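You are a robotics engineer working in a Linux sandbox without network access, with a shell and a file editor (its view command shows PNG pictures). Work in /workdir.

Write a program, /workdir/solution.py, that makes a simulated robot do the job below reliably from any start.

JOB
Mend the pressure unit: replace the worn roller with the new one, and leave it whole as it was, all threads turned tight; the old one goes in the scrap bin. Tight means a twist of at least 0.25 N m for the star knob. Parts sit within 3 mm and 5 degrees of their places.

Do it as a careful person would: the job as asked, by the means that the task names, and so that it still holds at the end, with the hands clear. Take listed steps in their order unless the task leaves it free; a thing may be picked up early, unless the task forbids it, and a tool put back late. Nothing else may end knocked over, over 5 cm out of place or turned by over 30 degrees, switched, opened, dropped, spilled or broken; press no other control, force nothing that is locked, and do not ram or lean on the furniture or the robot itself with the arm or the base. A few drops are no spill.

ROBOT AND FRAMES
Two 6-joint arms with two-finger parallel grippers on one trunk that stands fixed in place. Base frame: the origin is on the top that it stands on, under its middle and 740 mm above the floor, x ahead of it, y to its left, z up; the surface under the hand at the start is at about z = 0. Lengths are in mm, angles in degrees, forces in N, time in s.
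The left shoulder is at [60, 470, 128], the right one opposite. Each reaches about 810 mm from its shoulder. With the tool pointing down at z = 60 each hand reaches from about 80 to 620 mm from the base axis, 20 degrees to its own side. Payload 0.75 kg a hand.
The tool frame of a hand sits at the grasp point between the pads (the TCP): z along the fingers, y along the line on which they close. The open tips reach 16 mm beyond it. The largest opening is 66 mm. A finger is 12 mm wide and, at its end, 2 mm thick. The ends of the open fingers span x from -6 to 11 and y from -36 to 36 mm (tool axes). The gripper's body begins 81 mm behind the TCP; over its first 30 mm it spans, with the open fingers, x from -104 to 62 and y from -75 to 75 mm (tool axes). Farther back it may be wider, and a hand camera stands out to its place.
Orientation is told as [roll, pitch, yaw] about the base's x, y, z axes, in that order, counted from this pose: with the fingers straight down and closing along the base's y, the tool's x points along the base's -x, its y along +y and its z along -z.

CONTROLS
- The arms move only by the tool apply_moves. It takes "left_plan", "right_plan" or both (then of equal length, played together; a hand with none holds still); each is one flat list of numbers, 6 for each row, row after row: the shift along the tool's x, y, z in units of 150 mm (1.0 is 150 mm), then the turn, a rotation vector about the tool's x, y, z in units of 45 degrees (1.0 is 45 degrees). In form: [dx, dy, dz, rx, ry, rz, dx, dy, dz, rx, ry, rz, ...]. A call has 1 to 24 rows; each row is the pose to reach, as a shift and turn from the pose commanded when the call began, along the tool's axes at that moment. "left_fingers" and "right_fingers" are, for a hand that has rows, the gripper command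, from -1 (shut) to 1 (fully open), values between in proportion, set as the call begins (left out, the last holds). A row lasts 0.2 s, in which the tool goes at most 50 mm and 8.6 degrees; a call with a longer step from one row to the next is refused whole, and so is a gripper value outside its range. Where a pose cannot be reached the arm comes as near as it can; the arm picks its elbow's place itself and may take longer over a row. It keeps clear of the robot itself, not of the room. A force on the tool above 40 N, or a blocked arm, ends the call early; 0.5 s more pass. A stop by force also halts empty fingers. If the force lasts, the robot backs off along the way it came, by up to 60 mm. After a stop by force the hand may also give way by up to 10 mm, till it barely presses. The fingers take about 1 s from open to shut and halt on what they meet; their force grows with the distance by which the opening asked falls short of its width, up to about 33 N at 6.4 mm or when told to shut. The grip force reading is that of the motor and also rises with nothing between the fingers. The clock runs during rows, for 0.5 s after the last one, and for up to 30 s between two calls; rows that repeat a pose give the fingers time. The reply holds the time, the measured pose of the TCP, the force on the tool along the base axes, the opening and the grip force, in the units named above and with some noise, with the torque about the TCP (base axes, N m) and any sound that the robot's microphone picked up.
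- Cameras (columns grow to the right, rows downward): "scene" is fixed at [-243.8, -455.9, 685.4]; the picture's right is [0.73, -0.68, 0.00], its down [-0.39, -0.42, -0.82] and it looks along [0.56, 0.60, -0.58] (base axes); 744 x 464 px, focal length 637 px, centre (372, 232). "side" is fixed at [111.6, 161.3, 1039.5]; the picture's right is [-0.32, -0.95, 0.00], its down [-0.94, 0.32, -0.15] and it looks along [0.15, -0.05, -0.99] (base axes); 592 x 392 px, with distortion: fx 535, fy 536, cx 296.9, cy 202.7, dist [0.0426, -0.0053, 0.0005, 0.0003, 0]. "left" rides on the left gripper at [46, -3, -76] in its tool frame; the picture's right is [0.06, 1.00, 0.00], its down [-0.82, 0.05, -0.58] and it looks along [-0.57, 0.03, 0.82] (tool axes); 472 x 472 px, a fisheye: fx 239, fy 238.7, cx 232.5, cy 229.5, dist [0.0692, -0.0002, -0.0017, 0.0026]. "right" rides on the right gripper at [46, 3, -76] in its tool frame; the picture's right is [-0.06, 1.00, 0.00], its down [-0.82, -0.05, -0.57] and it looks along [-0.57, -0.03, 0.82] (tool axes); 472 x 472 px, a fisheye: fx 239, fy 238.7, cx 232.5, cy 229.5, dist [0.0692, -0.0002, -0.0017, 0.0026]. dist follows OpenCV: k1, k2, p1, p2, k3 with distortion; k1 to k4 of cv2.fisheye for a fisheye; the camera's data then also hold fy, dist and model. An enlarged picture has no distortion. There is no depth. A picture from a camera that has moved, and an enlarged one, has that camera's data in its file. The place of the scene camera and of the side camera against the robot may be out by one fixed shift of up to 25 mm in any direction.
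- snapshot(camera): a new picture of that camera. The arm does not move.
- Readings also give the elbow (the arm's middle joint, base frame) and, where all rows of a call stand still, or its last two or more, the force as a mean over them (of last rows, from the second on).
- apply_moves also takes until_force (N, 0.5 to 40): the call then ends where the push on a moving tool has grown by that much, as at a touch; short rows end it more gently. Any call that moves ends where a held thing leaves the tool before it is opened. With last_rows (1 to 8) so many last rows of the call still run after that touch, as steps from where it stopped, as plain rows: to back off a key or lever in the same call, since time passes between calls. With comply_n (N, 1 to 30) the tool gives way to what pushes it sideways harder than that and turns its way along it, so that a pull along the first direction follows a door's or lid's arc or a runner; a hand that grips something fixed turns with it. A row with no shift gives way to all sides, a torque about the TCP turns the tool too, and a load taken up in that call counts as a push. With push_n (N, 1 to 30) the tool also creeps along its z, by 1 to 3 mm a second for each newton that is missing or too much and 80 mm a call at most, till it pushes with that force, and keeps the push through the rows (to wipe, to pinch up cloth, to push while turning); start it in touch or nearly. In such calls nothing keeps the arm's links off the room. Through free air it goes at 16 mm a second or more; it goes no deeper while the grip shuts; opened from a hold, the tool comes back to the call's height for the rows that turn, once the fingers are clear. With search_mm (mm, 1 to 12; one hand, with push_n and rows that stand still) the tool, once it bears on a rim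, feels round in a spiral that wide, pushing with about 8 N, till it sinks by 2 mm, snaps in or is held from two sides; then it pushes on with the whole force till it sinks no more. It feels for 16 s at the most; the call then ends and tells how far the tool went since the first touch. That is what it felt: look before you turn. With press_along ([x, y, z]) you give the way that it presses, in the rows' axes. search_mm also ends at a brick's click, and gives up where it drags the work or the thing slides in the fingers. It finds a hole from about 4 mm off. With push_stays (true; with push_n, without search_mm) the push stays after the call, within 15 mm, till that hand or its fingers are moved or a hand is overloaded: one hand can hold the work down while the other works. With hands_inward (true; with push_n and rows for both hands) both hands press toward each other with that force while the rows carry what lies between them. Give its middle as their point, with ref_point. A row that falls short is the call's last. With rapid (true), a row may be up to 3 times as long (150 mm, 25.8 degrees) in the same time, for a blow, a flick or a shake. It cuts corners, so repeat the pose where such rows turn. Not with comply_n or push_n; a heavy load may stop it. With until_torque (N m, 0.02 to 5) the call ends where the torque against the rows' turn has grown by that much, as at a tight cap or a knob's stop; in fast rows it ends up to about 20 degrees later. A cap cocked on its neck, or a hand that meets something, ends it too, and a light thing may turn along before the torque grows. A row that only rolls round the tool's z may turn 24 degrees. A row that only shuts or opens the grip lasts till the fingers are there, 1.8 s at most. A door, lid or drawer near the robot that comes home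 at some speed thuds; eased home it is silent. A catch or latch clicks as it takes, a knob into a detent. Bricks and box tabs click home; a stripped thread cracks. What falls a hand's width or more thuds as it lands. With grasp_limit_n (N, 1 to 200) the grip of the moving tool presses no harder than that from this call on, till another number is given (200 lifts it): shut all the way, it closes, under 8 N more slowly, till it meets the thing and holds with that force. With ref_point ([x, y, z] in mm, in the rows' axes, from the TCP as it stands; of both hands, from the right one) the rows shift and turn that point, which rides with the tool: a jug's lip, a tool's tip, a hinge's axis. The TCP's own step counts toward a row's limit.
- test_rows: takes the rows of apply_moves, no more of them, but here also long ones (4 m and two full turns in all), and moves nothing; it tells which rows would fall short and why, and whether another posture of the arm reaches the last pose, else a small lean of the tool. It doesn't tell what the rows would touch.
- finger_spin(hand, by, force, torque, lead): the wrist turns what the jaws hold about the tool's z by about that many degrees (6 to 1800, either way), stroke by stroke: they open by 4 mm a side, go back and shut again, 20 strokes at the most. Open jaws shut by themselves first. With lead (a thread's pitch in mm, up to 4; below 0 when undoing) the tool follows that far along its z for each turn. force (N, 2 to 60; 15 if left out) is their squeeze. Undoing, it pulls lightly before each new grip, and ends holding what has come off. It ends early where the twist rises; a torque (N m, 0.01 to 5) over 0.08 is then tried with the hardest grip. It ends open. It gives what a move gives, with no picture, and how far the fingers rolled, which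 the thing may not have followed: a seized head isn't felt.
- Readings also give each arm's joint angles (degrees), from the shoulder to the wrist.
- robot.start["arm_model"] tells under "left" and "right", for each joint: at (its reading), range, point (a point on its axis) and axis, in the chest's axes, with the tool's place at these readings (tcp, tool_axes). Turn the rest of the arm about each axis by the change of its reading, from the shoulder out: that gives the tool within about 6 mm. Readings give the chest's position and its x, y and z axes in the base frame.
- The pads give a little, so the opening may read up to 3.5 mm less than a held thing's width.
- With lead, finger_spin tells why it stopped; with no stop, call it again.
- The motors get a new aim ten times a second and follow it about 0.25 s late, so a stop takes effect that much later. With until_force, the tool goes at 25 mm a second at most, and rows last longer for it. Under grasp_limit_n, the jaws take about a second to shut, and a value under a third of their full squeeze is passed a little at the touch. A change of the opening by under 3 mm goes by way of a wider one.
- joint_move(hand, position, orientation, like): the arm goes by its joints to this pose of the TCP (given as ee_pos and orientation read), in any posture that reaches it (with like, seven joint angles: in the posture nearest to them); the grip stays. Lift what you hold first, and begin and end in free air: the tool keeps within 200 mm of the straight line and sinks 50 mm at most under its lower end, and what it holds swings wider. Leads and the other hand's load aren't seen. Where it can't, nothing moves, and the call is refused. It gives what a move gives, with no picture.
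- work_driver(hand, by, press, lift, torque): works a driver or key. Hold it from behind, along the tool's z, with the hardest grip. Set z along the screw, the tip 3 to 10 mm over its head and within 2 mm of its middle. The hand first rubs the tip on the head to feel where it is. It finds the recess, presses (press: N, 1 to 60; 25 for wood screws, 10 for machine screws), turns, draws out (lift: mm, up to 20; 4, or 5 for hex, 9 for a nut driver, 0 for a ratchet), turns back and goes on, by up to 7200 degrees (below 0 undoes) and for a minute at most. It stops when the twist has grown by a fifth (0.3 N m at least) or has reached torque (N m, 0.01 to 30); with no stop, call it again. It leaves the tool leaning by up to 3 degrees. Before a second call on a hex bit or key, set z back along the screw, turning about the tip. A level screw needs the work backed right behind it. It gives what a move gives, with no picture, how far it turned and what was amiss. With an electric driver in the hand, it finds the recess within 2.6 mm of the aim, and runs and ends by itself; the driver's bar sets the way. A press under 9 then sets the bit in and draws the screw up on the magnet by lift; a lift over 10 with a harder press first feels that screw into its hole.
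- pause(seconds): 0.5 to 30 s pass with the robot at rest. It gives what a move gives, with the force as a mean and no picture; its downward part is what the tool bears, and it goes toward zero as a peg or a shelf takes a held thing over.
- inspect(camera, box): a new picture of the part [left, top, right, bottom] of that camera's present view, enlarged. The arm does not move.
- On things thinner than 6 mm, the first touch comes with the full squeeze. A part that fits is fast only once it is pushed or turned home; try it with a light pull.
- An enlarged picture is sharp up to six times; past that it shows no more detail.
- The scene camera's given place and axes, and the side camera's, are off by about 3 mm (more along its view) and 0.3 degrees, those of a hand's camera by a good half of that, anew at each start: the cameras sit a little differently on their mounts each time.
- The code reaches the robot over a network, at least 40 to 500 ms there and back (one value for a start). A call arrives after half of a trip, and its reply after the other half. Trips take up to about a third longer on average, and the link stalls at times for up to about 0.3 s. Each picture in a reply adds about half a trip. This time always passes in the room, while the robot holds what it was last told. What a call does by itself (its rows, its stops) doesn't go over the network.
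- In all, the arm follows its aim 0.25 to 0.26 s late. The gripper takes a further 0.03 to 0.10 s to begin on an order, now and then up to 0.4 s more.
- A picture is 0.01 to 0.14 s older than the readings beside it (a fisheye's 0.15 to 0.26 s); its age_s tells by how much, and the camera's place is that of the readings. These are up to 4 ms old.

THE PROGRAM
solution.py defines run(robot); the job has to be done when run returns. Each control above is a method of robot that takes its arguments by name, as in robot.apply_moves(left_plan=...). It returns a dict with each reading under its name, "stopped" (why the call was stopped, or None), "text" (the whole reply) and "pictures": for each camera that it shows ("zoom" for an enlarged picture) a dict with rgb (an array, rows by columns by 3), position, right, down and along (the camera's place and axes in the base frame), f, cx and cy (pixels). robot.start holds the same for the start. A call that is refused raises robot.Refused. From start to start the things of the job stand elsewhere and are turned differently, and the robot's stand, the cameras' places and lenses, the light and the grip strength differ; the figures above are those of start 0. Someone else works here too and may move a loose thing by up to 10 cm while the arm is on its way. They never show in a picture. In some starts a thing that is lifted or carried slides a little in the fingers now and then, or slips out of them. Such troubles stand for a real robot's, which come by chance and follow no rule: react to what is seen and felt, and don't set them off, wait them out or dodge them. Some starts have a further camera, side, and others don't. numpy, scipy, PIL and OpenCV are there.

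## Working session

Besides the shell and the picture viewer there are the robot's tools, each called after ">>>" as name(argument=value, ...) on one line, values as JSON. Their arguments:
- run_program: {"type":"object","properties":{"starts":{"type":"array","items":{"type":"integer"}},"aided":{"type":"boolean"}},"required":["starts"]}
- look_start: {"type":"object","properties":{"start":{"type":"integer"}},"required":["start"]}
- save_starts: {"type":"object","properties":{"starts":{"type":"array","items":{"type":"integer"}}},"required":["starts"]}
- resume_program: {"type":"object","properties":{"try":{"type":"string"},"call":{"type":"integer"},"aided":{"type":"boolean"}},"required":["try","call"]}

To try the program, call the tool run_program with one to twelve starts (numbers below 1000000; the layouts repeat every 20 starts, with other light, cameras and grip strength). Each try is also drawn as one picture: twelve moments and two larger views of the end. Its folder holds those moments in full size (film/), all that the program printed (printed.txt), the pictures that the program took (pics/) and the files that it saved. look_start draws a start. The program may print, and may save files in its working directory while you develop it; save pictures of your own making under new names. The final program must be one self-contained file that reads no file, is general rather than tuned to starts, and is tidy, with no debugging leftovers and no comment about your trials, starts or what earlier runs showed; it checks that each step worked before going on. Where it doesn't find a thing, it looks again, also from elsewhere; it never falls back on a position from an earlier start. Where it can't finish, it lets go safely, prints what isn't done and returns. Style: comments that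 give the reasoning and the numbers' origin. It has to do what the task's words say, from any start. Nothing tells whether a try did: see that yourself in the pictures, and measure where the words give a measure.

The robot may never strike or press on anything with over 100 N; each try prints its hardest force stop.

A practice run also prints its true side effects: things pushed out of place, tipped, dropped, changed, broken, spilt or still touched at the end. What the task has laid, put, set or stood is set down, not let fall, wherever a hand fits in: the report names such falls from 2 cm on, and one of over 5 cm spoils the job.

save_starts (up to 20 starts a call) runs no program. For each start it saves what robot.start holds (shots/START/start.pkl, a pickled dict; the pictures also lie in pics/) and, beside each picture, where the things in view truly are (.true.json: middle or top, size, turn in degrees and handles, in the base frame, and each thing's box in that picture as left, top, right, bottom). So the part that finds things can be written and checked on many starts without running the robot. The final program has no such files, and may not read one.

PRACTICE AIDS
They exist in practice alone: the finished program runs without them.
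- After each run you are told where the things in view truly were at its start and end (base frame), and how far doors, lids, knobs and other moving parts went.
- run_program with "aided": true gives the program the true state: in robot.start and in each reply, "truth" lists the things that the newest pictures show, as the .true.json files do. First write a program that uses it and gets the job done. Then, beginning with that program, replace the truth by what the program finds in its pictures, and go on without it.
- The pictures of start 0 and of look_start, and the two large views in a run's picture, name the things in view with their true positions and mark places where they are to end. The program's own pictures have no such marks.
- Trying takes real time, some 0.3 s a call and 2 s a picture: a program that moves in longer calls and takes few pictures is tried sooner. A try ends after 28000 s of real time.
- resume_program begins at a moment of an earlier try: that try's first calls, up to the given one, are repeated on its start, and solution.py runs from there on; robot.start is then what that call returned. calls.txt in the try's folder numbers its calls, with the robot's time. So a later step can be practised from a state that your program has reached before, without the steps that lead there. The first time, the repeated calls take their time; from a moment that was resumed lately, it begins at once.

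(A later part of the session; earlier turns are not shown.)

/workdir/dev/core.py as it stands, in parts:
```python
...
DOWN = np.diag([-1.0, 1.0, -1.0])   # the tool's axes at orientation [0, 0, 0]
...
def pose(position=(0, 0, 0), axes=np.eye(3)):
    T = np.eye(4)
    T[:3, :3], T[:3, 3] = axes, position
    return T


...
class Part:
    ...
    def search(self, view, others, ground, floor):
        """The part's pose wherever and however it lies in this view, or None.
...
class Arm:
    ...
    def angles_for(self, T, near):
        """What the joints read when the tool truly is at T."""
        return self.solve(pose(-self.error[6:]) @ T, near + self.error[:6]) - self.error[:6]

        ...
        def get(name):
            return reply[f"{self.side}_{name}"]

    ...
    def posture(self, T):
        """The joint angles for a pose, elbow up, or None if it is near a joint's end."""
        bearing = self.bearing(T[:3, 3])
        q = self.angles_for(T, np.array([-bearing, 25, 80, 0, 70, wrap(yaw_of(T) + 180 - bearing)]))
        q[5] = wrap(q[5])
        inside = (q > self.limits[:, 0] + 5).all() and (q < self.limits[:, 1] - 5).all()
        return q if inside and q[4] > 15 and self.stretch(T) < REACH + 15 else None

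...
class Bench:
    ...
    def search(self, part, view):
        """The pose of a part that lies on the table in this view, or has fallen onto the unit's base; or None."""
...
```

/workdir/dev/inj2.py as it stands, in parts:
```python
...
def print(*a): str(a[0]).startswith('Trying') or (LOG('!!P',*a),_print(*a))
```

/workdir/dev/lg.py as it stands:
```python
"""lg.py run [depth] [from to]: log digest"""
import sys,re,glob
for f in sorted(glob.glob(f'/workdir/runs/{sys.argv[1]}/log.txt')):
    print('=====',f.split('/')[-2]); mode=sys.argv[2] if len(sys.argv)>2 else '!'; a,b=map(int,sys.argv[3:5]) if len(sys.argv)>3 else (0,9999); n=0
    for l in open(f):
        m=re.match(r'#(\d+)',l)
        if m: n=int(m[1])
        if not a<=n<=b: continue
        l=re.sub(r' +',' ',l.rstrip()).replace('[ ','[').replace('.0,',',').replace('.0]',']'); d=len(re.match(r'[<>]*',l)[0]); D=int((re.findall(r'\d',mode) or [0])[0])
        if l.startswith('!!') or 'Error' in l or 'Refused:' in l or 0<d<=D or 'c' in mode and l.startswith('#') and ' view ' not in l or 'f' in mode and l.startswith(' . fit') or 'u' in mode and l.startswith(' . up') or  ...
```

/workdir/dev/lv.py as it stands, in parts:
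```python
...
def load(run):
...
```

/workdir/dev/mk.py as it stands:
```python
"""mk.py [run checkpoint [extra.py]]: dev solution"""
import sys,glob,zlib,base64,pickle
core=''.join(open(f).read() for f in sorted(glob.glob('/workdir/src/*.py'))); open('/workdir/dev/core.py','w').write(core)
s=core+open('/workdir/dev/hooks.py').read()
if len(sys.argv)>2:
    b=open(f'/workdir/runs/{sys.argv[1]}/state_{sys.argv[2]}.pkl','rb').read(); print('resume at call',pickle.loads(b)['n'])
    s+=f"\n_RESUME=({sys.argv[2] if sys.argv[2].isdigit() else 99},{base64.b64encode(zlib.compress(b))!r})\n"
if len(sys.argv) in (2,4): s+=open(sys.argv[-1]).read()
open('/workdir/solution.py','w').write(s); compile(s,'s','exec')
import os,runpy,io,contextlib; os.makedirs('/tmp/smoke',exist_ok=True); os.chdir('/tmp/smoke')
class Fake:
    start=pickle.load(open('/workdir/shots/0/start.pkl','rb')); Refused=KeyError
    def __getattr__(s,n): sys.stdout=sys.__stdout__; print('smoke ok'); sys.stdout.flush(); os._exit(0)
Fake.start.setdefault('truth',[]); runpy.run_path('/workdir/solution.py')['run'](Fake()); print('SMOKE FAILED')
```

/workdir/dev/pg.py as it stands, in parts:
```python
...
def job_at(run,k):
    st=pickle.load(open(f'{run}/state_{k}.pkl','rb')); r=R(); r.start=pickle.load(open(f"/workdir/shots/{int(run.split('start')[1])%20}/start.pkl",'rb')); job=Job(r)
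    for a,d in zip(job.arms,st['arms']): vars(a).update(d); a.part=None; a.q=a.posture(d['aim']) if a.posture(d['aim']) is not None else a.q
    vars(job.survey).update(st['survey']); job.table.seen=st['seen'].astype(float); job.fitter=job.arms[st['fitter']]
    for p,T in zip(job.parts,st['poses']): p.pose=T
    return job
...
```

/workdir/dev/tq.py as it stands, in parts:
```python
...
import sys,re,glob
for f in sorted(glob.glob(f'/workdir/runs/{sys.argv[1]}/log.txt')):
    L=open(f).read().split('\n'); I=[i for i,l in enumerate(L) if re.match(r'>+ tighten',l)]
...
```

>>> run_program(starts=[26,28,29,30], aided=true)

```text
start 26: the program ran to its end; ended at 1475 s after 982 calls; force stops 4, the hardest at 56 N; side effects: none; picture: runs/034_start26/film.png
truly, at the start (base frame, mm): steel roller middle [280.0, 145.0, 51.0], turned -90.0 degrees; new roller middle [333.0, -56.0, 23.0], turned 66.0 degrees; bridge plate middle [280.0, 100.0, 79.0], turned -90.0 degrees; star knob middle [280.0, 100.0, 96.0], turned -90.0 degrees; worn roller middle [280.0, 55.0, 51.0], turned -90.0 degrees; scrap bin top [164.0, -189.0, 4.0], turned -96.0 degrees; pressure unit base middle [280.0, 100.0, 46.0], turned -90.0 degrees; scrap bin middle [164.0, -189.0, 25.0], turned -96.0 degrees; leaflet middle [584.0, 180.0, 133.0], turned -96.0 degrees; label roll middle [130.0, 20.0, 20.0], turned -90.0 degrees
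truly, at the end (base frame, mm): steel roller middle [281.0, 143.0, 51.0], turned -79.0 degrees; new roller middle [333.0, -56.0, 23.0], turned 66.0 degrees; bridge plate middle [202.0, 86.0, 22.0], turned -152.0 degrees; star knob middle [153.0, 127.0, 13.0], turned 134.0 degrees; worn roller middle [406.0, 177.0, 27.0], turned 41.0 degrees; scrap bin top [164.0, -189.0, 4.0], turned -96.0 degrees; scrap bin middle [164.0, -189.0, 25.0], turned -96.0 degrees; pressure unit base middle [281.0, 98.0, 46.0], turned -90.0 degrees; leaflet middle [598.0, 179.0, 133.0], turned -97.0 degrees; label roll middle [125.0, 9.0, 20.0], turned -92.0 degrees; glue slug middle [630.0, -380.0, 25.0], turned -90.0 degrees
  FAILED v79-87 a move was stopped (stopped in row 2 (left hand): the force on the tool passed its limit at 43 N (the readings are from after the stop); the commanded pose is now the measured one)
  FAILED v90-108 a step went wrong eight times
  FAILED v137-174 the worn roller can't be taken the right way up
calls 982 t 1474.8 cpu 96

start 28: the program ran to its end; ended at 1588 s after 946 calls; force stops 1, the hardest at 40 N; side effects: none; picture: runs/034_start28/film.png
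truly, at the start (base frame, mm): steel roller middle [280.0, 145.0, 51.0], turned -90.0 degrees; new roller middle [332.0, -65.0, 23.0], turned -98.0 degrees; bridge plate middle [280.0, 100.0, 79.0], turned -90.0 degrees; star knob middle [280.0, 100.0, 96.0], turned -90.0 degrees; worn roller middle [280.0, 55.0, 51.0], turned -90.0 degrees; scrap bin top [353.0, -259.0, 4.0], turned -92.0 degrees; scrap bin middle [353.0, -259.0, 25.0], turned -92.0 degrees; pressure unit base middle [280.0, 100.0, 46.0], turned -90.0 degrees; label roll middle [130.0, 20.0, 20.0], turned -90.0 degrees; leaflet middle [556.0, 58.0, 133.0], turned -81.0 degrees
truly, at the end (base frame, mm): steel roller middle [274.0, 143.0, 51.0], turned -92.0 degrees; new roller middle [332.0, -65.0, 23.0], turned -97.0 degrees; bridge plate middle [140.0, 156.0, 5.0], turned 119.0 degrees; star knob middle [335.0, 255.0, 13.0], turned 39.0 degrees; worn roller middle [411.0, 312.0, 23.0], turned -140.0 degrees; scrap bin top [353.0, -259.0, 4.0], turned -92.0 degrees; pressure unit base middle [275.0, 98.0, 46.0], turned -88.0 degrees; scrap bin middle [353.0, -259.0, 25.0], turned -92.0 degrees; leaflet middle [564.0, 57.0, 133.0], turned -83.0 degrees; edge band roll middle [580.0, 640.0, 11.0], turned -105.0 degrees; label roll middle [144.0, -8.0, 20.0], turned -91.0 degrees; glue slug middle [630.0, -380.0, 25.0], turned -90.0 degrees
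calls 946 t 1587.9 cpu 105

start 29: the program ran to its end; ended at 1182 s after 536 calls; force stops 0; side effects: pu worn was dropped, not set down; picture: runs/034_start29/film.png
truly, at the start (base frame, mm): steel roller middle [330.0, 195.0, 51.0], turned -90.0 degrees; new roller middle [338.0, -33.0, 23.0], turned 38.0 degrees; bridge plate middle [330.0, 150.0, 79.0], turned -90.0 degrees; star knob middle [330.0, 150.0, 96.0], turned -90.0 degrees; worn roller middle [330.0, 105.0, 51.0], turned -90.0 degrees; scrap bin top [321.0, -193.0, 4.0], turned -100.0 degrees; scrap bin middle [321.0, -193.0, 25.0], turned -100.0 degrees; pressure unit base middle [330.0, 150.0, 46.0], turned -90.0 degrees; leaflet middle [547.0, 36.0, 133.0], turned -90.0 degrees; label roll middle [180.0, 70.0, 20.0], turned -90.0 degrees
truly, at the end (base frame, mm): steel roller middle [330.0, 195.0, 51.0], turned -90.0 degrees; new roller middle [338.0, -33.0, 23.0], turned 38.0 degrees; bridge plate middle [437.0, 160.0, 15.0], turned -89.0 degrees; star knob middle [366.0, 142.0, 38.0], turned -168.0 degrees; worn roller middle [330.0, 17.0, 28.0], turned 1.0 degrees; scrap bin top [321.0, -193.0, 4.0], turned -100.0 degrees; scrap bin middle [321.0, -193.0, 25.0], turned -100.0 degrees; pressure unit base middle [330.0, 150.0, 46.0], turned -90.0 degrees; label roll middle [180.0, 70.0, 20.0], turned -90.0 degrees; leaflet middle [547.0, 36.0, 133.0], turned -90.0 degrees
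  FAILED v17-52 the star knob lies where no hand can get at it
  FAILED v68-100 the bridge plate is nowhere to be seen
  FAILED v103-127 a step went wrong eight times
calls 536 t 1181.5 cpu 102

start 30: the program ran to its end; ended at 925 s after 524 calls; force stops 0; side effects: none; picture: runs/034_start30/film.png
truly, at the start (base frame, mm): steel roller middle [330.0, 195.0, 51.0], turned -90.0 degrees; new roller middle [195.0, -24.0, 23.0], turned -74.0 degrees; bridge plate middle [330.0, 150.0, 79.0], turned -90.0 degrees; star knob middle [330.0, 150.0, 96.0], turned -90.0 degrees; worn roller middle [330.0, 105.0, 51.0], turned -90.0 degrees; scrap bin top [437.0, -189.0, 4.0], turned -104.0 degrees; pressure unit base middle [330.0, 150.0, 46.0], turned -90.0 degrees; scrap bin middle [437.0, -189.0, 25.0], turned -104.0 degrees; leaflet middle [551.0, 153.0, 133.0], turned -102.0 degrees; label roll middle [180.0, 70.0, 20.0], turned -90.0 degrees
truly, at the end (base frame, mm): steel roller middle [330.0, 195.0, 51.0], turned -90.0 degrees; new roller middle [195.0, -24.0, 23.0], turned -74.0 degrees; bridge plate middle [391.0, 103.0, 30.0], turned -77.0 degrees; star knob middle [405.0, 44.0, 13.0], turned -157.0 degrees; worn roller middle [384.0, 137.0, 58.0], turned -122.0 degrees; pressure unit base middle [330.0, 150.0, 46.0], turned -90.0 degrees; scrap bin middle [437.0, -189.0, 25.0], turned -104.0 degrees; label roll middle [180.0, 70.0, 20.0], turned -90.0 degrees; leaflet middle [551.0, 153.0, 133.0], turned -102.0 degrees
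  FAILED v18-38 the star knob lies where no hand can get at it
  FAILED v41-57 a step went wrong eight times
  FAILED v84-111 the worn roller is nowhere to be seen
calls 524 t 925.1 cpu 94
```

```bash
cd /workdir; cat > dev/dg.py <<'EOF'
"""dg.py glob: short digest of troubles"""
import sys,glob,re
for f in sorted(glob.glob(f'/workdir/runs/{sys.argv[1]}/log.txt')):
    print('\n==',f.split('/')[-2],end=''); v=0
    for l in open(f):
        m=re.match(r'#\d+ view (\d+)',l)
        if m: v=m[1]
        if l.startswith('!!P') and 'calls' not in l: print('\n'*('FAILED' not in l)+re.sub(r' +',' ',l[3:].rstrip())[:40],end=' ')
        m=re.match(r"!! (\d+) (\w+) (\w+)\((.*)",l)
        if m and m[3]!='Stuck':
            w=re.search(r'at (\d+ N)|(gone|moved|missed|slipped|left the tool|sit|jams|not \w+ \w+)',m[4]); print(f'{m[1]}/v{v}:{m[2]}:{(w[1] or w[2]) if w else m[3]+m[4][:40]}',end=' ')
print()
EOF
python3 dev/dg.py '034*'
```

```text
== 034_start26
 knob0 v22 [27 86 13] tilt 180 115/v25:follow:gone 
 knob1 v47 [-240 -7 13] tilt 180 257/v54:follow:gone 274/v58:follow:gone 291/v62:follow:gone 
 knob2 v79 [ 78 -84 13] tilt 180 438/v86:take:Retry'a move was stopped (stopped in row 5 (l 442/v86:let_go:Retry'a move was stopped (stopped in row 1 (l 443/v86:let_go:46 N  FAILED v79-87 a move was stopped (stopp 
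 plate0 v90 [ 32 -66 24] tilt 21 492/v92:follow:gone 503/v94:follow:gone 514/v96:follow:gone 525/v98:follow:gone 536/v100:follow:gone 547/v102:follow:gone 562/v105:follow:gone 573/v107:follow:gone  FAILED v90-108 a step went wrong eight  
 worn0 v111 [133 -82 28] tilt 90 724/v124:take:56 N 732/v125:follow:moved 
 worn1 v130 [-201 -44 23] tilt 180 
 worn2 v137 [29 89 28] tilt 90  FAILED v137-174 the worn roller can't b 
== 034_start28
 knob0 v21 [178 -23 13] tilt 180 120/v24:follow:gone 140/v28:follow:gone 159/v32:follow:gone 178/v35:take:40 N 
 knob1 v50 [ 6 -138 13] tilt 180 
 knob2 v71 [ 7 45 38] tilt 0 437/v81:close:missed 
 plate0 v96 [-67 -91 5] tilt 0 
 plate1 v101 [ -7 -76 5] tilt 0 
 plate2 v108 [26 84 5] tilt 180 
 plate3 v119 [ 18 -72 5] tilt 180 665/v122:look_past_load:slipped 
 worn0 v132 [ 38 155 28] tilt 90 
 worn1 v149 [ 38 107 28] tilt 90 
 worn2 v166 [-10 146 23] tilt 180 
== 034_start29
 knob0 v17 [ 8 38 38] tilt 0 115/v20:follow:gone 132/v24:follow:gone 149/v28:follow:gone 166/v32:follow:gone 186/v38:follow:gone 203/v42:follow:gone 220/v46:follow:gone  FAILED v17-52 the star knob lies where  
 plate0 v55 [-35 -83 5] tilt 180 
 plate1 v68 [-10 109 15] tilt 90  FAILED v68-100 the bridge plate is nowh 
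 worn0 v103 [135 4 28] tilt 90 436/v105:follow:gone 450/v108:follow:gone 464/v111:follow:gone 478/v114:follow:gone 492/v117:follow:gone 506/v120:follow:gone 520/v123:follow:gone 534/v126:follow:gone  FAILED v103-127 a step went wrong eight 
== 034_start30
 knob0 v18 [72 76 15] tilt 50  FAILED v18-38 the star knob lies where  
 plate0 v41 [44 62 30] tilt 0 221/v42:follow:gone 232/v44:follow:gone 243/v46:follow:gone 254/v48:follow:gone 265/v50:follow:gone 276/v52:follow:gone 287/v54:follow:gone 298/v56:follow:gone  FAILED v41-57 a step went wrong eight t 
 worn0 v60 [-5 39 58] tilt 0 
 worn1 v65 [ 7 -103 28] tilt 90 367/v67:follow:gone 
 worn2 v84 [11 54 58] tilt 180  FAILED v84-111 the worn roller is nowhe 
```

```bash
cd /workdir; python3 dev/mk.py >/dev/null; python3 dev/vf.py 034_start26:25,54,92 034_start28:24 034_start29:20,105 034_start30:42,67; python3 - <<'EOF'
import cv2
a=cv2.imread('/workdir/view/a.png'); cv2.imwrite('/workdir/view/a.png',cv2.resize(a,None,fx=.8,fy=.8,interpolation=cv2.INTER_AREA))
EOF
for a in 26:25 26:54 28:24 29:20 29:105 30:42 30:67; do grep -m1 "fit v ${a#*:} " runs/034_start${a%:*}/log.txt | sed -E 's/ +/ /g; s/in hand \[[^]]*\]//; s/ \. fit//' | cut -c1-175; done
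```

```text
 v 25 star knob 0.39 [ 1.0 0.5 -0.8 -0.3 -0.1 -2.0] [368.2 76.5 12.2] z[ 0.1 -0.4 -57.3] yaw -172.8  true ([367.0, 75.0, 13.0], -108.0, 180)
 v 54 star knob 0.56 [-0.4 -0.6 2.3 0.3 0.2 0.6] [285.0 351.2 11.2] z[ -0.3 0.4 -57.3] yaw -148.1  true ([282.0, 345.0, 13.0], 93.0, 180)
 v 24 star knob 0.48 [ 0.4 0.3 0.3 0.2 0.3 -0.0] [258.1 -83.6 10.4] z[ -0.5 0.5 -57.3] yaw -138.4  true ([256.0, -81.0, 13.0], 40.0, 180)
 v 20 star knob 0.53 [-0.6 -1.0 0.1 -0.1 0.1 -0.2] [363.2 145.9 36.4] z[-0.0 -0.4 57.3] yaw -110.5  true ([366.0, 144.0, 38.0], -169.0, 0)
 v 105 worn roller 0.48 [-1.2 2.8 -0.3 -0.0 0.0 0.7] [325.1 21.8 26.9] z[-0.5 57.3 0.1] yaw 0.0  true ([330.0, 17.0, 28.0], 1.0, 90)
 v 42 bridge plate 0.30 [-8.9 3.3 2.8 -0.1 -0.2 -0.9] [385.4 107.3 9.3] z[ 0.0 0.3 57.3] yaw -80.3  true ([391.0, 103.0, 30.0], -77.0, 0)
 v 67 worn roller 0.00 [0.0 0.0 0.0 0.0 0.0 0.0] [226.9 143.0 27.8] z[-57.2 3.8 0.5] yaw 91.8  true ([191.0, 204.0, 28.0], -43.0, 90)
```

View /workdir/view/a.png

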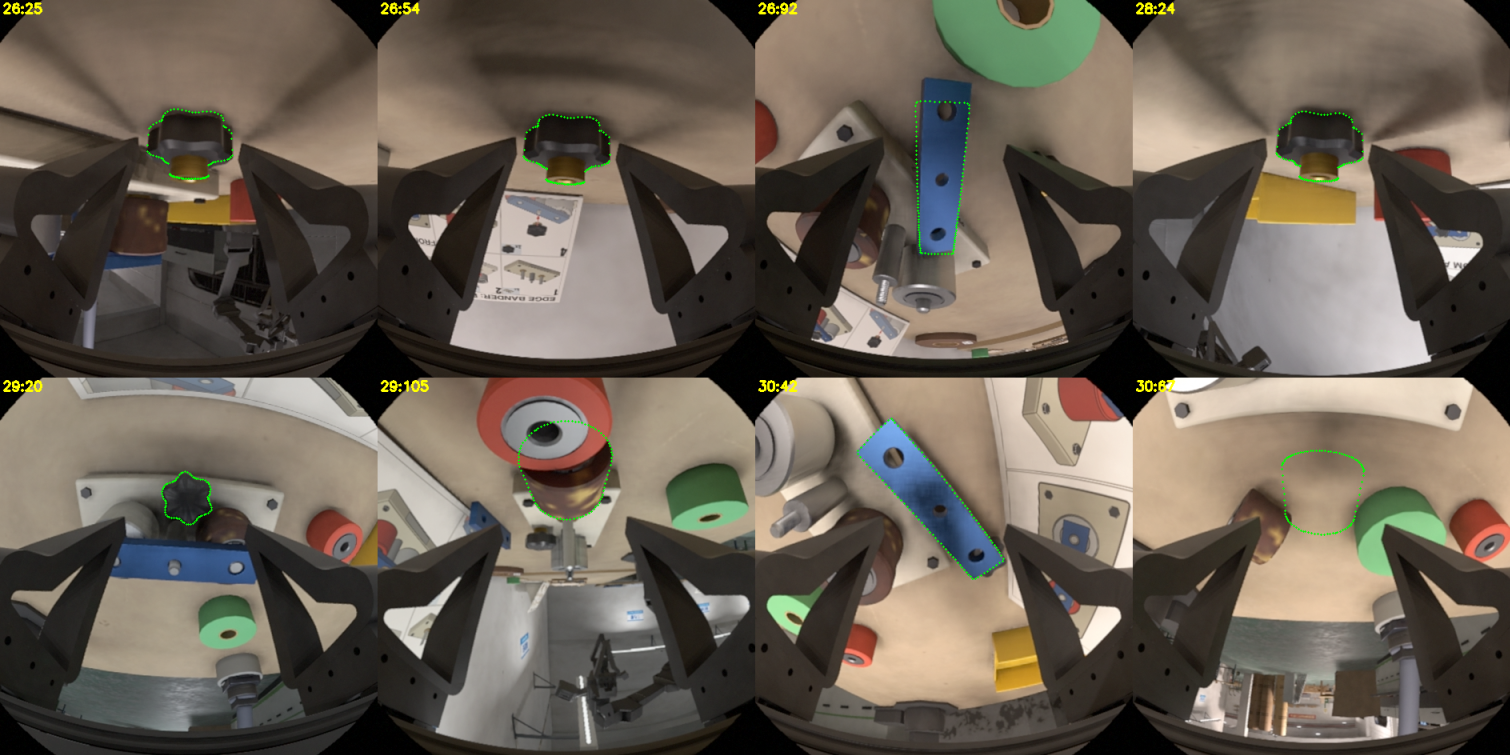

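```bash
cd /workdir; python3 dev/lg.py 034_start26 c 436 443 | grep "^#" | cut -c1-100; python3 dev/lg.py 034_start26 c 722 724 | grep "^#" | cut -c1-100; python3 dev/lg.py 034_start28 c 176 178 | grep "^#" | cut -c1-100; python3 dev/vf.py 034_start26:86,124 034_start28:35; python3 - <<'EOF'
import cv2
a=cv2.imread('/workdir/view/a.png'); cv2.imwrite('/workdir/view/a.png',cv2.resize(a,None,fx=.8,fy=.8,interpolation=cv2.INTER_AREA))
EOF
python3 dev/lg.py 034_start26 3 790 990 | grep -E "take|park|drag" | cut -c1-70 | head -8
```

```text
#436 708.6 l {plan: 5} -> [170.0 174.8 67] [1.5 36.9 95.7] F[1.5 -1.4 5.1] Tz -0.12 gap 66.0
#438 711.1 l {plan: 5} -> [136.3 197.8 35.8] [-10.0 33.1 87.8] F[3.7 3.8 -1.6] Tz -0.55 gap 66.0 sto
#439 711.8 l {plan: 1} -> [137.1 201.7 23.7] [-8.3 32.9 91] F[3.2 -1.5 5.6] Tz -0.62 gap 66.0 stops 
#440 712.8 l {plan: 2, fingers: 1.0} -> [137.4 202.4 23] [-8.5 32.8 90.7] F[3.2 0.2 5.7] Tz -0.64 ga
#441 713.6 l {plan: 7} -> [135.6 214.2 17.7] [-7.9 31.8 91.7] F[5.7 -9.5 -2.6] Tz -0.79 gap 66.0 lef
#442 714.3 l {plan: 2, fingers: 1.0} -> [135.9 213.8 18.6] [-10.0 31.5 87.9] F[2.0 -0.9 0.3] Tz -0.2
#443 715.4 l {plan: 1} -> [133.8 215.1 17.6] [-7.9 33.0 92] F[-0.3 4.8 3.5] Tz -0.07 gap 65.7 left h
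#722 1128.6 l {plan: 3} -> [257.0 298.8 58.9] [0.8 -1.3 -178] F[5.5 -3.0 21.5] Tz 0.03 gap 66.2 stop
#723 1129.6 l {plan: 2, fingers: 1.0} -> [256.9 299.0 58.9] [0.8 -1.3 -178] F[4.8 -2.3 20.2] Tz -0.0
#724 1130.5 l {plan: 9} -> [259.0 298.0 59.2] [1.1 -0.7 -177.5] F[-2.6 2.2 5.7] Tz 0.08 gap 66.2 sto
#176 354.3 l {plan: 3} -> [230.9 -56.3 45.1] [0.2 45.4 131.7] F[0.0 -2.3 12.7] Tz -0.13 gap 66.2
#177 355.6 l {plan: 2, fingers: 0.64} -> [230.9 -56.3 45] [0.4 45.5 131.8] F[0.6 -4.1 13] Tz -0.05 g
#178 358.4 l {plan: 11} -> [244.6 -84.1 52.5] [1.7 48.5 132.1] F[0.0 0.9 4.9] Tz -0.17 gap 53.7 stop
>>> take left worn roller [365.8 76.8 34.4] #794 t1234.2
>>> park left left #816 t1263.2
>>> take left worn roller [406.3 179.8 35.5] #828 t1279.1
>>> park left left #840 t1297.2
>>> take left worn roller [407.8 179.3 34.7] #853 t1314.9
>>> park left left #864 t1326.6
>>> take left worn roller [406.0 179.9 34.5] #877 t1343.7
>>> park left left #887 t1354.8
```

View /workdir/view/a.png

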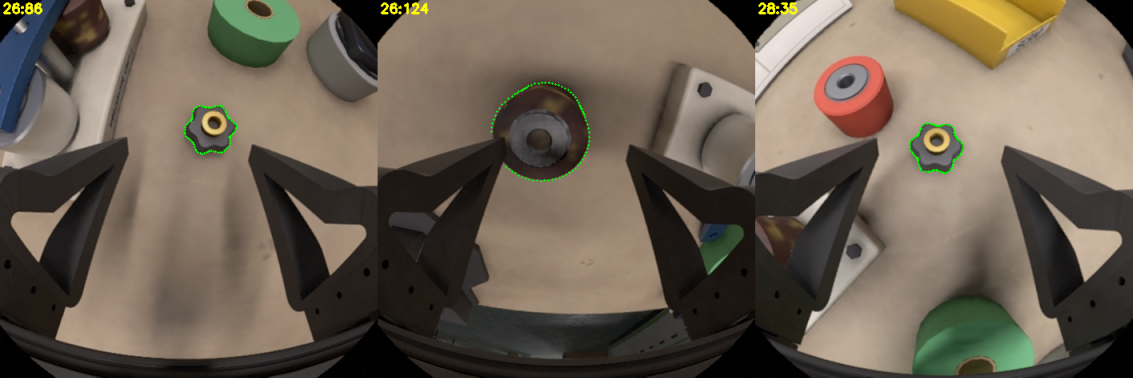

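```bash
cd /workdir; grep -E "^#(438|441|442) " runs/034_start26/log.txt | sed -E 's/.*gap [0-9.]+//' | cut -c1-330; grep -E "fit v (86|124) " runs/034_start26/log.txt | sed -E 's/ +/ /g; s/in hand \[[^]]*\]//; s/ \. fit//' | cut -c1-170 | sort -k5,5r | head -5;  python3 dev/lg.py 034_start26 3c 430 436 | cut -c1-110 | tail -6; python3 dev/lg.py 034_start26 3ct 712 721 | cut -c1-110
```

```text
 stops so far: 1 stopped in row 5 (left hand): the arm was blocked; the commanded pose is now the measured one
 left hand out of reach, approached as far as the arm can: row 1 (row 1: the arm would meet the robot's body; short by 3.0 mm and 1.0 degrees) stops so far: 1
 stops so far: 2 stopped in row 1 (left hand): the arm was blocked (hand on something outside); the commanded pose is now the measured one
 v 124 worn roller 1.00 [-0.3 24.8 -0.8 0.5 0.5 -8.8] [268.2 295.2 23.2] z[ 0.7 -0.5 57.3] yaw -129.1  true ([268.0, 290.0, 23.0], 142.0, 0)
 v 86 star knob 0.97 [ -8.2 6.3 -2.8 -0.1 -0.1 -46.4] [154.0 132.1 7.9] z[ 1.3 1.9 -57.3] yaw -107.2  true ([153.0, 127.0, 13.0], 134.0, 180)
>>> plan_grip right star knob 180 0 #433 t696.2
<<< plan_grip 692.22 [162.2 116.0 15.8]
>>> take left star knob [162.4 136.4 14.7] #433 t696.2
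#434 701.7 l {plan: 24} -> [147.1 142.0 119.8] [-12.0 -20.4 -47] F[2.0 -9.6 1.6] Tz -0.07 gap 66.0
#435 707.1 l {plan: 24} -> [172.7 163.5 116.2] [2.1 40.8 97.1] F[4.2 -8.3 0.9] Tz -0.17 gap 66.0
#436 708.6 l {plan: 5} -> [170.0 174.8 67] [1.5 36.9 95.7] F[1.5 -1.4 5.1] Tz -0.12 gap 66.0
===== 034_start26
#712 1115.8 l {plan: 3} -> [288.9 264.5 33.3] [-4.9 -49.7 167.8] F[-11.1 5.7 1.8] Tz -0.04 gap 54.6 stops so f
#713 1116.9 l {plan: 3} -> [289.4 264.4 33.3] [-4.7 -49.6 167.6] F[-13.3 7.8 5.3] Tz -0.03 gap 54.6 stops so f
 TRUTH worn roller [274, 267, 25] 133.0 5
#714 1118.1 l {plan: 3} -> [289.5 264.4 32.9] [-4.7 -49.7 167.6] F[-14.3 8.8 6.7] Tz -0.04 gap 54.6 stops so f
 TRUTH worn roller [268, 283, 40] 133.0 12
#715 1118.9 l {plan: 1} -> [284.3 280.0 46.7] [-15.4 -53.5 175.6] F[1.6 -0.3 -5.5] Tz 0.08 gap 54.6 stops so f
 TRUTH worn roller [264, 288, 23] 133.0 0
#716 1120.1 l {plan: 2, fingers: 1.0} -> [283.3 280.3 47.6] [-15.8 -53.7 175.8] F[2.9 -1.6 -1.8] Tz 0.05 gap 6
 TRUTH worn roller [268, 290, 23] 142.0 0
#717 1122.3 l {plan: 8} -> [314.3 284.0 86.9] [-34.9 -56.2 -168.7] F[-10.6 6.6 0.8] Tz 0.02 gap 66.2 stops so 
#718 1123.2 l {plan: 2, fingers: 1.0} -> [314.5 283.9 86.9] [-34.9 -56.2 -168.8] F[-10.0 6.0 0.5] Tz 0.02 gap 
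>>> plan_grip left worn roller 0 #718 t1123.2
<<< plan_grip -5.45 [265.5 270.4 30]
>>> take left worn roller [265.5 270.4 30] #718 t1123.2
#719 1124.0 l {plan: 3} -> [314.7 285.8 88.6] [-36.8 -56.0 -167.1] F[-1.9 0.6 -0.4] Tz 0.04 gap 66.2 left hand
#720 1127.2 l {plan: 13} -> [264.5 279.2 67.6] [0.0 0.3 -177.7] F[7.9 -6.8 -0.7] Tz 0.01 gap 66.2 stops so far
 TRUTH worn roller [268, 296, 28] 143.0 14
```

```bash
cd /workdir; grep -E "^#(70[5-9]|71[0-9]) .*->" runs/034_start26/log.txt | sed -E 's/ +/ /g; s/ Tz.*hardest at [0-9]+ N//' | cut -c1-110; grep -E "^#(70[5-9]|71[0-9]) .*reach" runs/034_start26/log.txt | sed -E 's/ .*gap [0-9.]+//' | cut -c1-250; cd dev; python3 - <<'EOF'
from pg import *
job=job_at('/workdir/runs/034_start26','worn0'); a=job.arms[0]; print(a.limits.T)
for p,o in (([289.5,264.4,32.9],[-4.7,-49.7,167.6]),([284.3,280.0,46.7],[-15.4,-53.5,175.6]),([314.3,284.0,86.9],[-34.9,-56.2,-168.7])):
    T=pose(p,Rotation.from_euler('xyz',o,degrees=True).as_matrix()@DOWN); print(a.posture(T), a.angles_for(T,np.array([40,25,80,0,70,0.])))
EOF
```

```text
#705 1107.6 l {plan: 3} -> [290.2 264.5 46.0] [ -4.9 -49.7 168.1] F[-8.5 6.6 -1.1]
#706 1108.8 l {plan: 3} -> [291.4 263.6 44.3] [ -4.7 -49.1 167.9] F[ 0.4 0.2 -0.1]
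#707 1110.0 l {plan: 3} -> [290.9 264.4 42.5] [ -4.8 -49.5 167.8] F[ 0.3 1.3 -1.5]
#708 1111.1 l {plan: 3} -> [290.4 264.5 40.6] [ -4.9 -49.6 167.8] F[ 3.2 -1.3 1.0]
#709 1112.3 l {plan: 3} -> [291.1 263.6 39.0] [ -4.8 -49.2 167.8] F[0.9 0.4 0.3]
#710 1113.4 l {plan: 3} -> [292.0 264.1 37.0] [ -4.7 -49.1 168.0] F[ 2.0 -0.6 -0.4]
#711 1114.6 l {plan: 3} -> [287.8 264.4 34.7] [ -5.0 -49.9 167.8] F[ 2.5 -1.8 -1.2]
#712 1115.8 l {plan: 3} -> [288.9 264.5 33.3] [ -4.9 -49.7 167.8] F[-11.1 5.7 1.8]
#713 1116.9 l {plan: 3} -> [289.4 264.4 33.3] [ -4.7 -49.6 167.6] F[-13.3 7.8 5.3]
#714 1118.1 l {plan: 3} -> [289.5 264.4 32.9] [ -4.7 -49.7 167.6] F[-14.3 8.8 6.7]
#715 1118.9 l {plan: 1} -> [284.3 280.0 46.7] [-15.4 -53.5 175.6] F[ 1.6 -0.3 -5.5]
#716 1120.1 l {plan: 2, fingers: 1.0} -> [283.3 280.3 47.6] [-15.8 -53.7 175.8] F[ 2.9 -1.6 -1.8]
#717 1122.3 l {plan: 8} -> [314.3 284.0 86.9] [ -34.9 -56.2 -168.7] F[-10.6 6.6 0.8]
#718 1123.2 l {plan: 2, fingers: 1.0} -> [314.5 283.9 86.9] [ -34.9 -56.2 -168.8] F[-10.0 6.0 0.5]
#719 1124.0 l {plan: 3} -> [314.7 285.8 88.6] [ -36.8 -56.0 -167.1] F[-1.9 0.6 -0.4]
#719 left hand out of reach, approached as far as the arm can: row 1 (row 1: joint 5 at its end (1 is at the shoulder); short by 36.0 mm and 6.0 degrees) stops so far: 4, the hardest at 46 N
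[[-175. -104.    2. -175. -105. -175.]
 [ 175.   70.  178.  175.  126.  175.]]
[  34.   34.   93.   12.  102. -164.] [  34.   34.   93.   12.  102. -164.]
[  34.   34.   93.   10.  108. -161.] [  34.   34.   93.   10.  108. -161.]
None [  33.   39.   81.    5.  124. -155.]
```

```bash
cd /workdir; python3 - <<'EOF'
import pickle,glob,numpy as np
np.set_printoptions(precision=1,suppress=True,linewidth=200,floatmode='fixed')
L=[v for f in glob.glob('runs/0[12][08]_*/state_[1-6e]*.pkl') if '010' not in f for a in pickle.load(open(f,'rb'))['arms'] for v in a.get('L',{}).values()]
L=np.array(L); print(len(L)); print(L.min(0).ravel()); print(L.max(0).ravel())
for r,k in (('034_start26','knob2'),('034_start26','plate0'),('034_start26','worn0'),('034_start26','worn1'),('034_start28','end')):
    for p,v in pickle.load(open(f'runs/{r}/state_{k}.pkl','rb'))['arms'][0]['L'].items():
        if p in (None,2): print(r,k,p,v.ravel())
EOF
```

```text
859
[-0.4 -3.2 -1.5 -0.3 -0.7 -0.6 -0.1 -0.7 -0.5 -0.1 -0.2 -0.2]
[ 0.1 -1.8 -0.4  0.2  0.1  0.2  0.4  1.1  0.6  0.5  0.6  0.6]
034_start26 knob2 None [-0.2 -2.4 -0.7 -0.1 -0.4 -0.4  0.1 -0.4  0.3  0.2  0.2  0.0]
034_start26 plate0 None [-1.0 -1.9 -0.4 -0.8 -3.1  0.0  0.1  2.8  0.9  0.0  0.1  3.1]
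034_start26 worn0 None [-0.1 -2.2 -0.7 -0.1 -0.3 -0.2  0.2 -0.2  0.2  0.1  0.1  0.4]
034_start26 worn0 2 [-0.1 -2.9 -0.8 -0.1 -0.3 -0.1  0.2 -0.5  0.1  0.1  0.2  0.4]
034_start26 worn1 None [-0.4 -2.0 -1.2 -3.4 -0.3 -0.3  0.1  2.6  0.2 -0.0  2.3  2.9]
034_start26 worn1 2 [-1.1  0.0 -0.0 -0.3 -3.3 -0.5 -0.5  3.5  1.3 -0.2 -1.5 -0.2]
034_start28 end None [-0.1 -2.3 -0.8 -0.1 -0.1 -0.0  0.2 -0.2  0.1  0.1  0.3  0.3]
034_start28 end 2 [-0.1 -2.6 -1.0  0.1 -0.4 -0.3  0.1  0.1  0.1  0.2  0.2  0.2]
```

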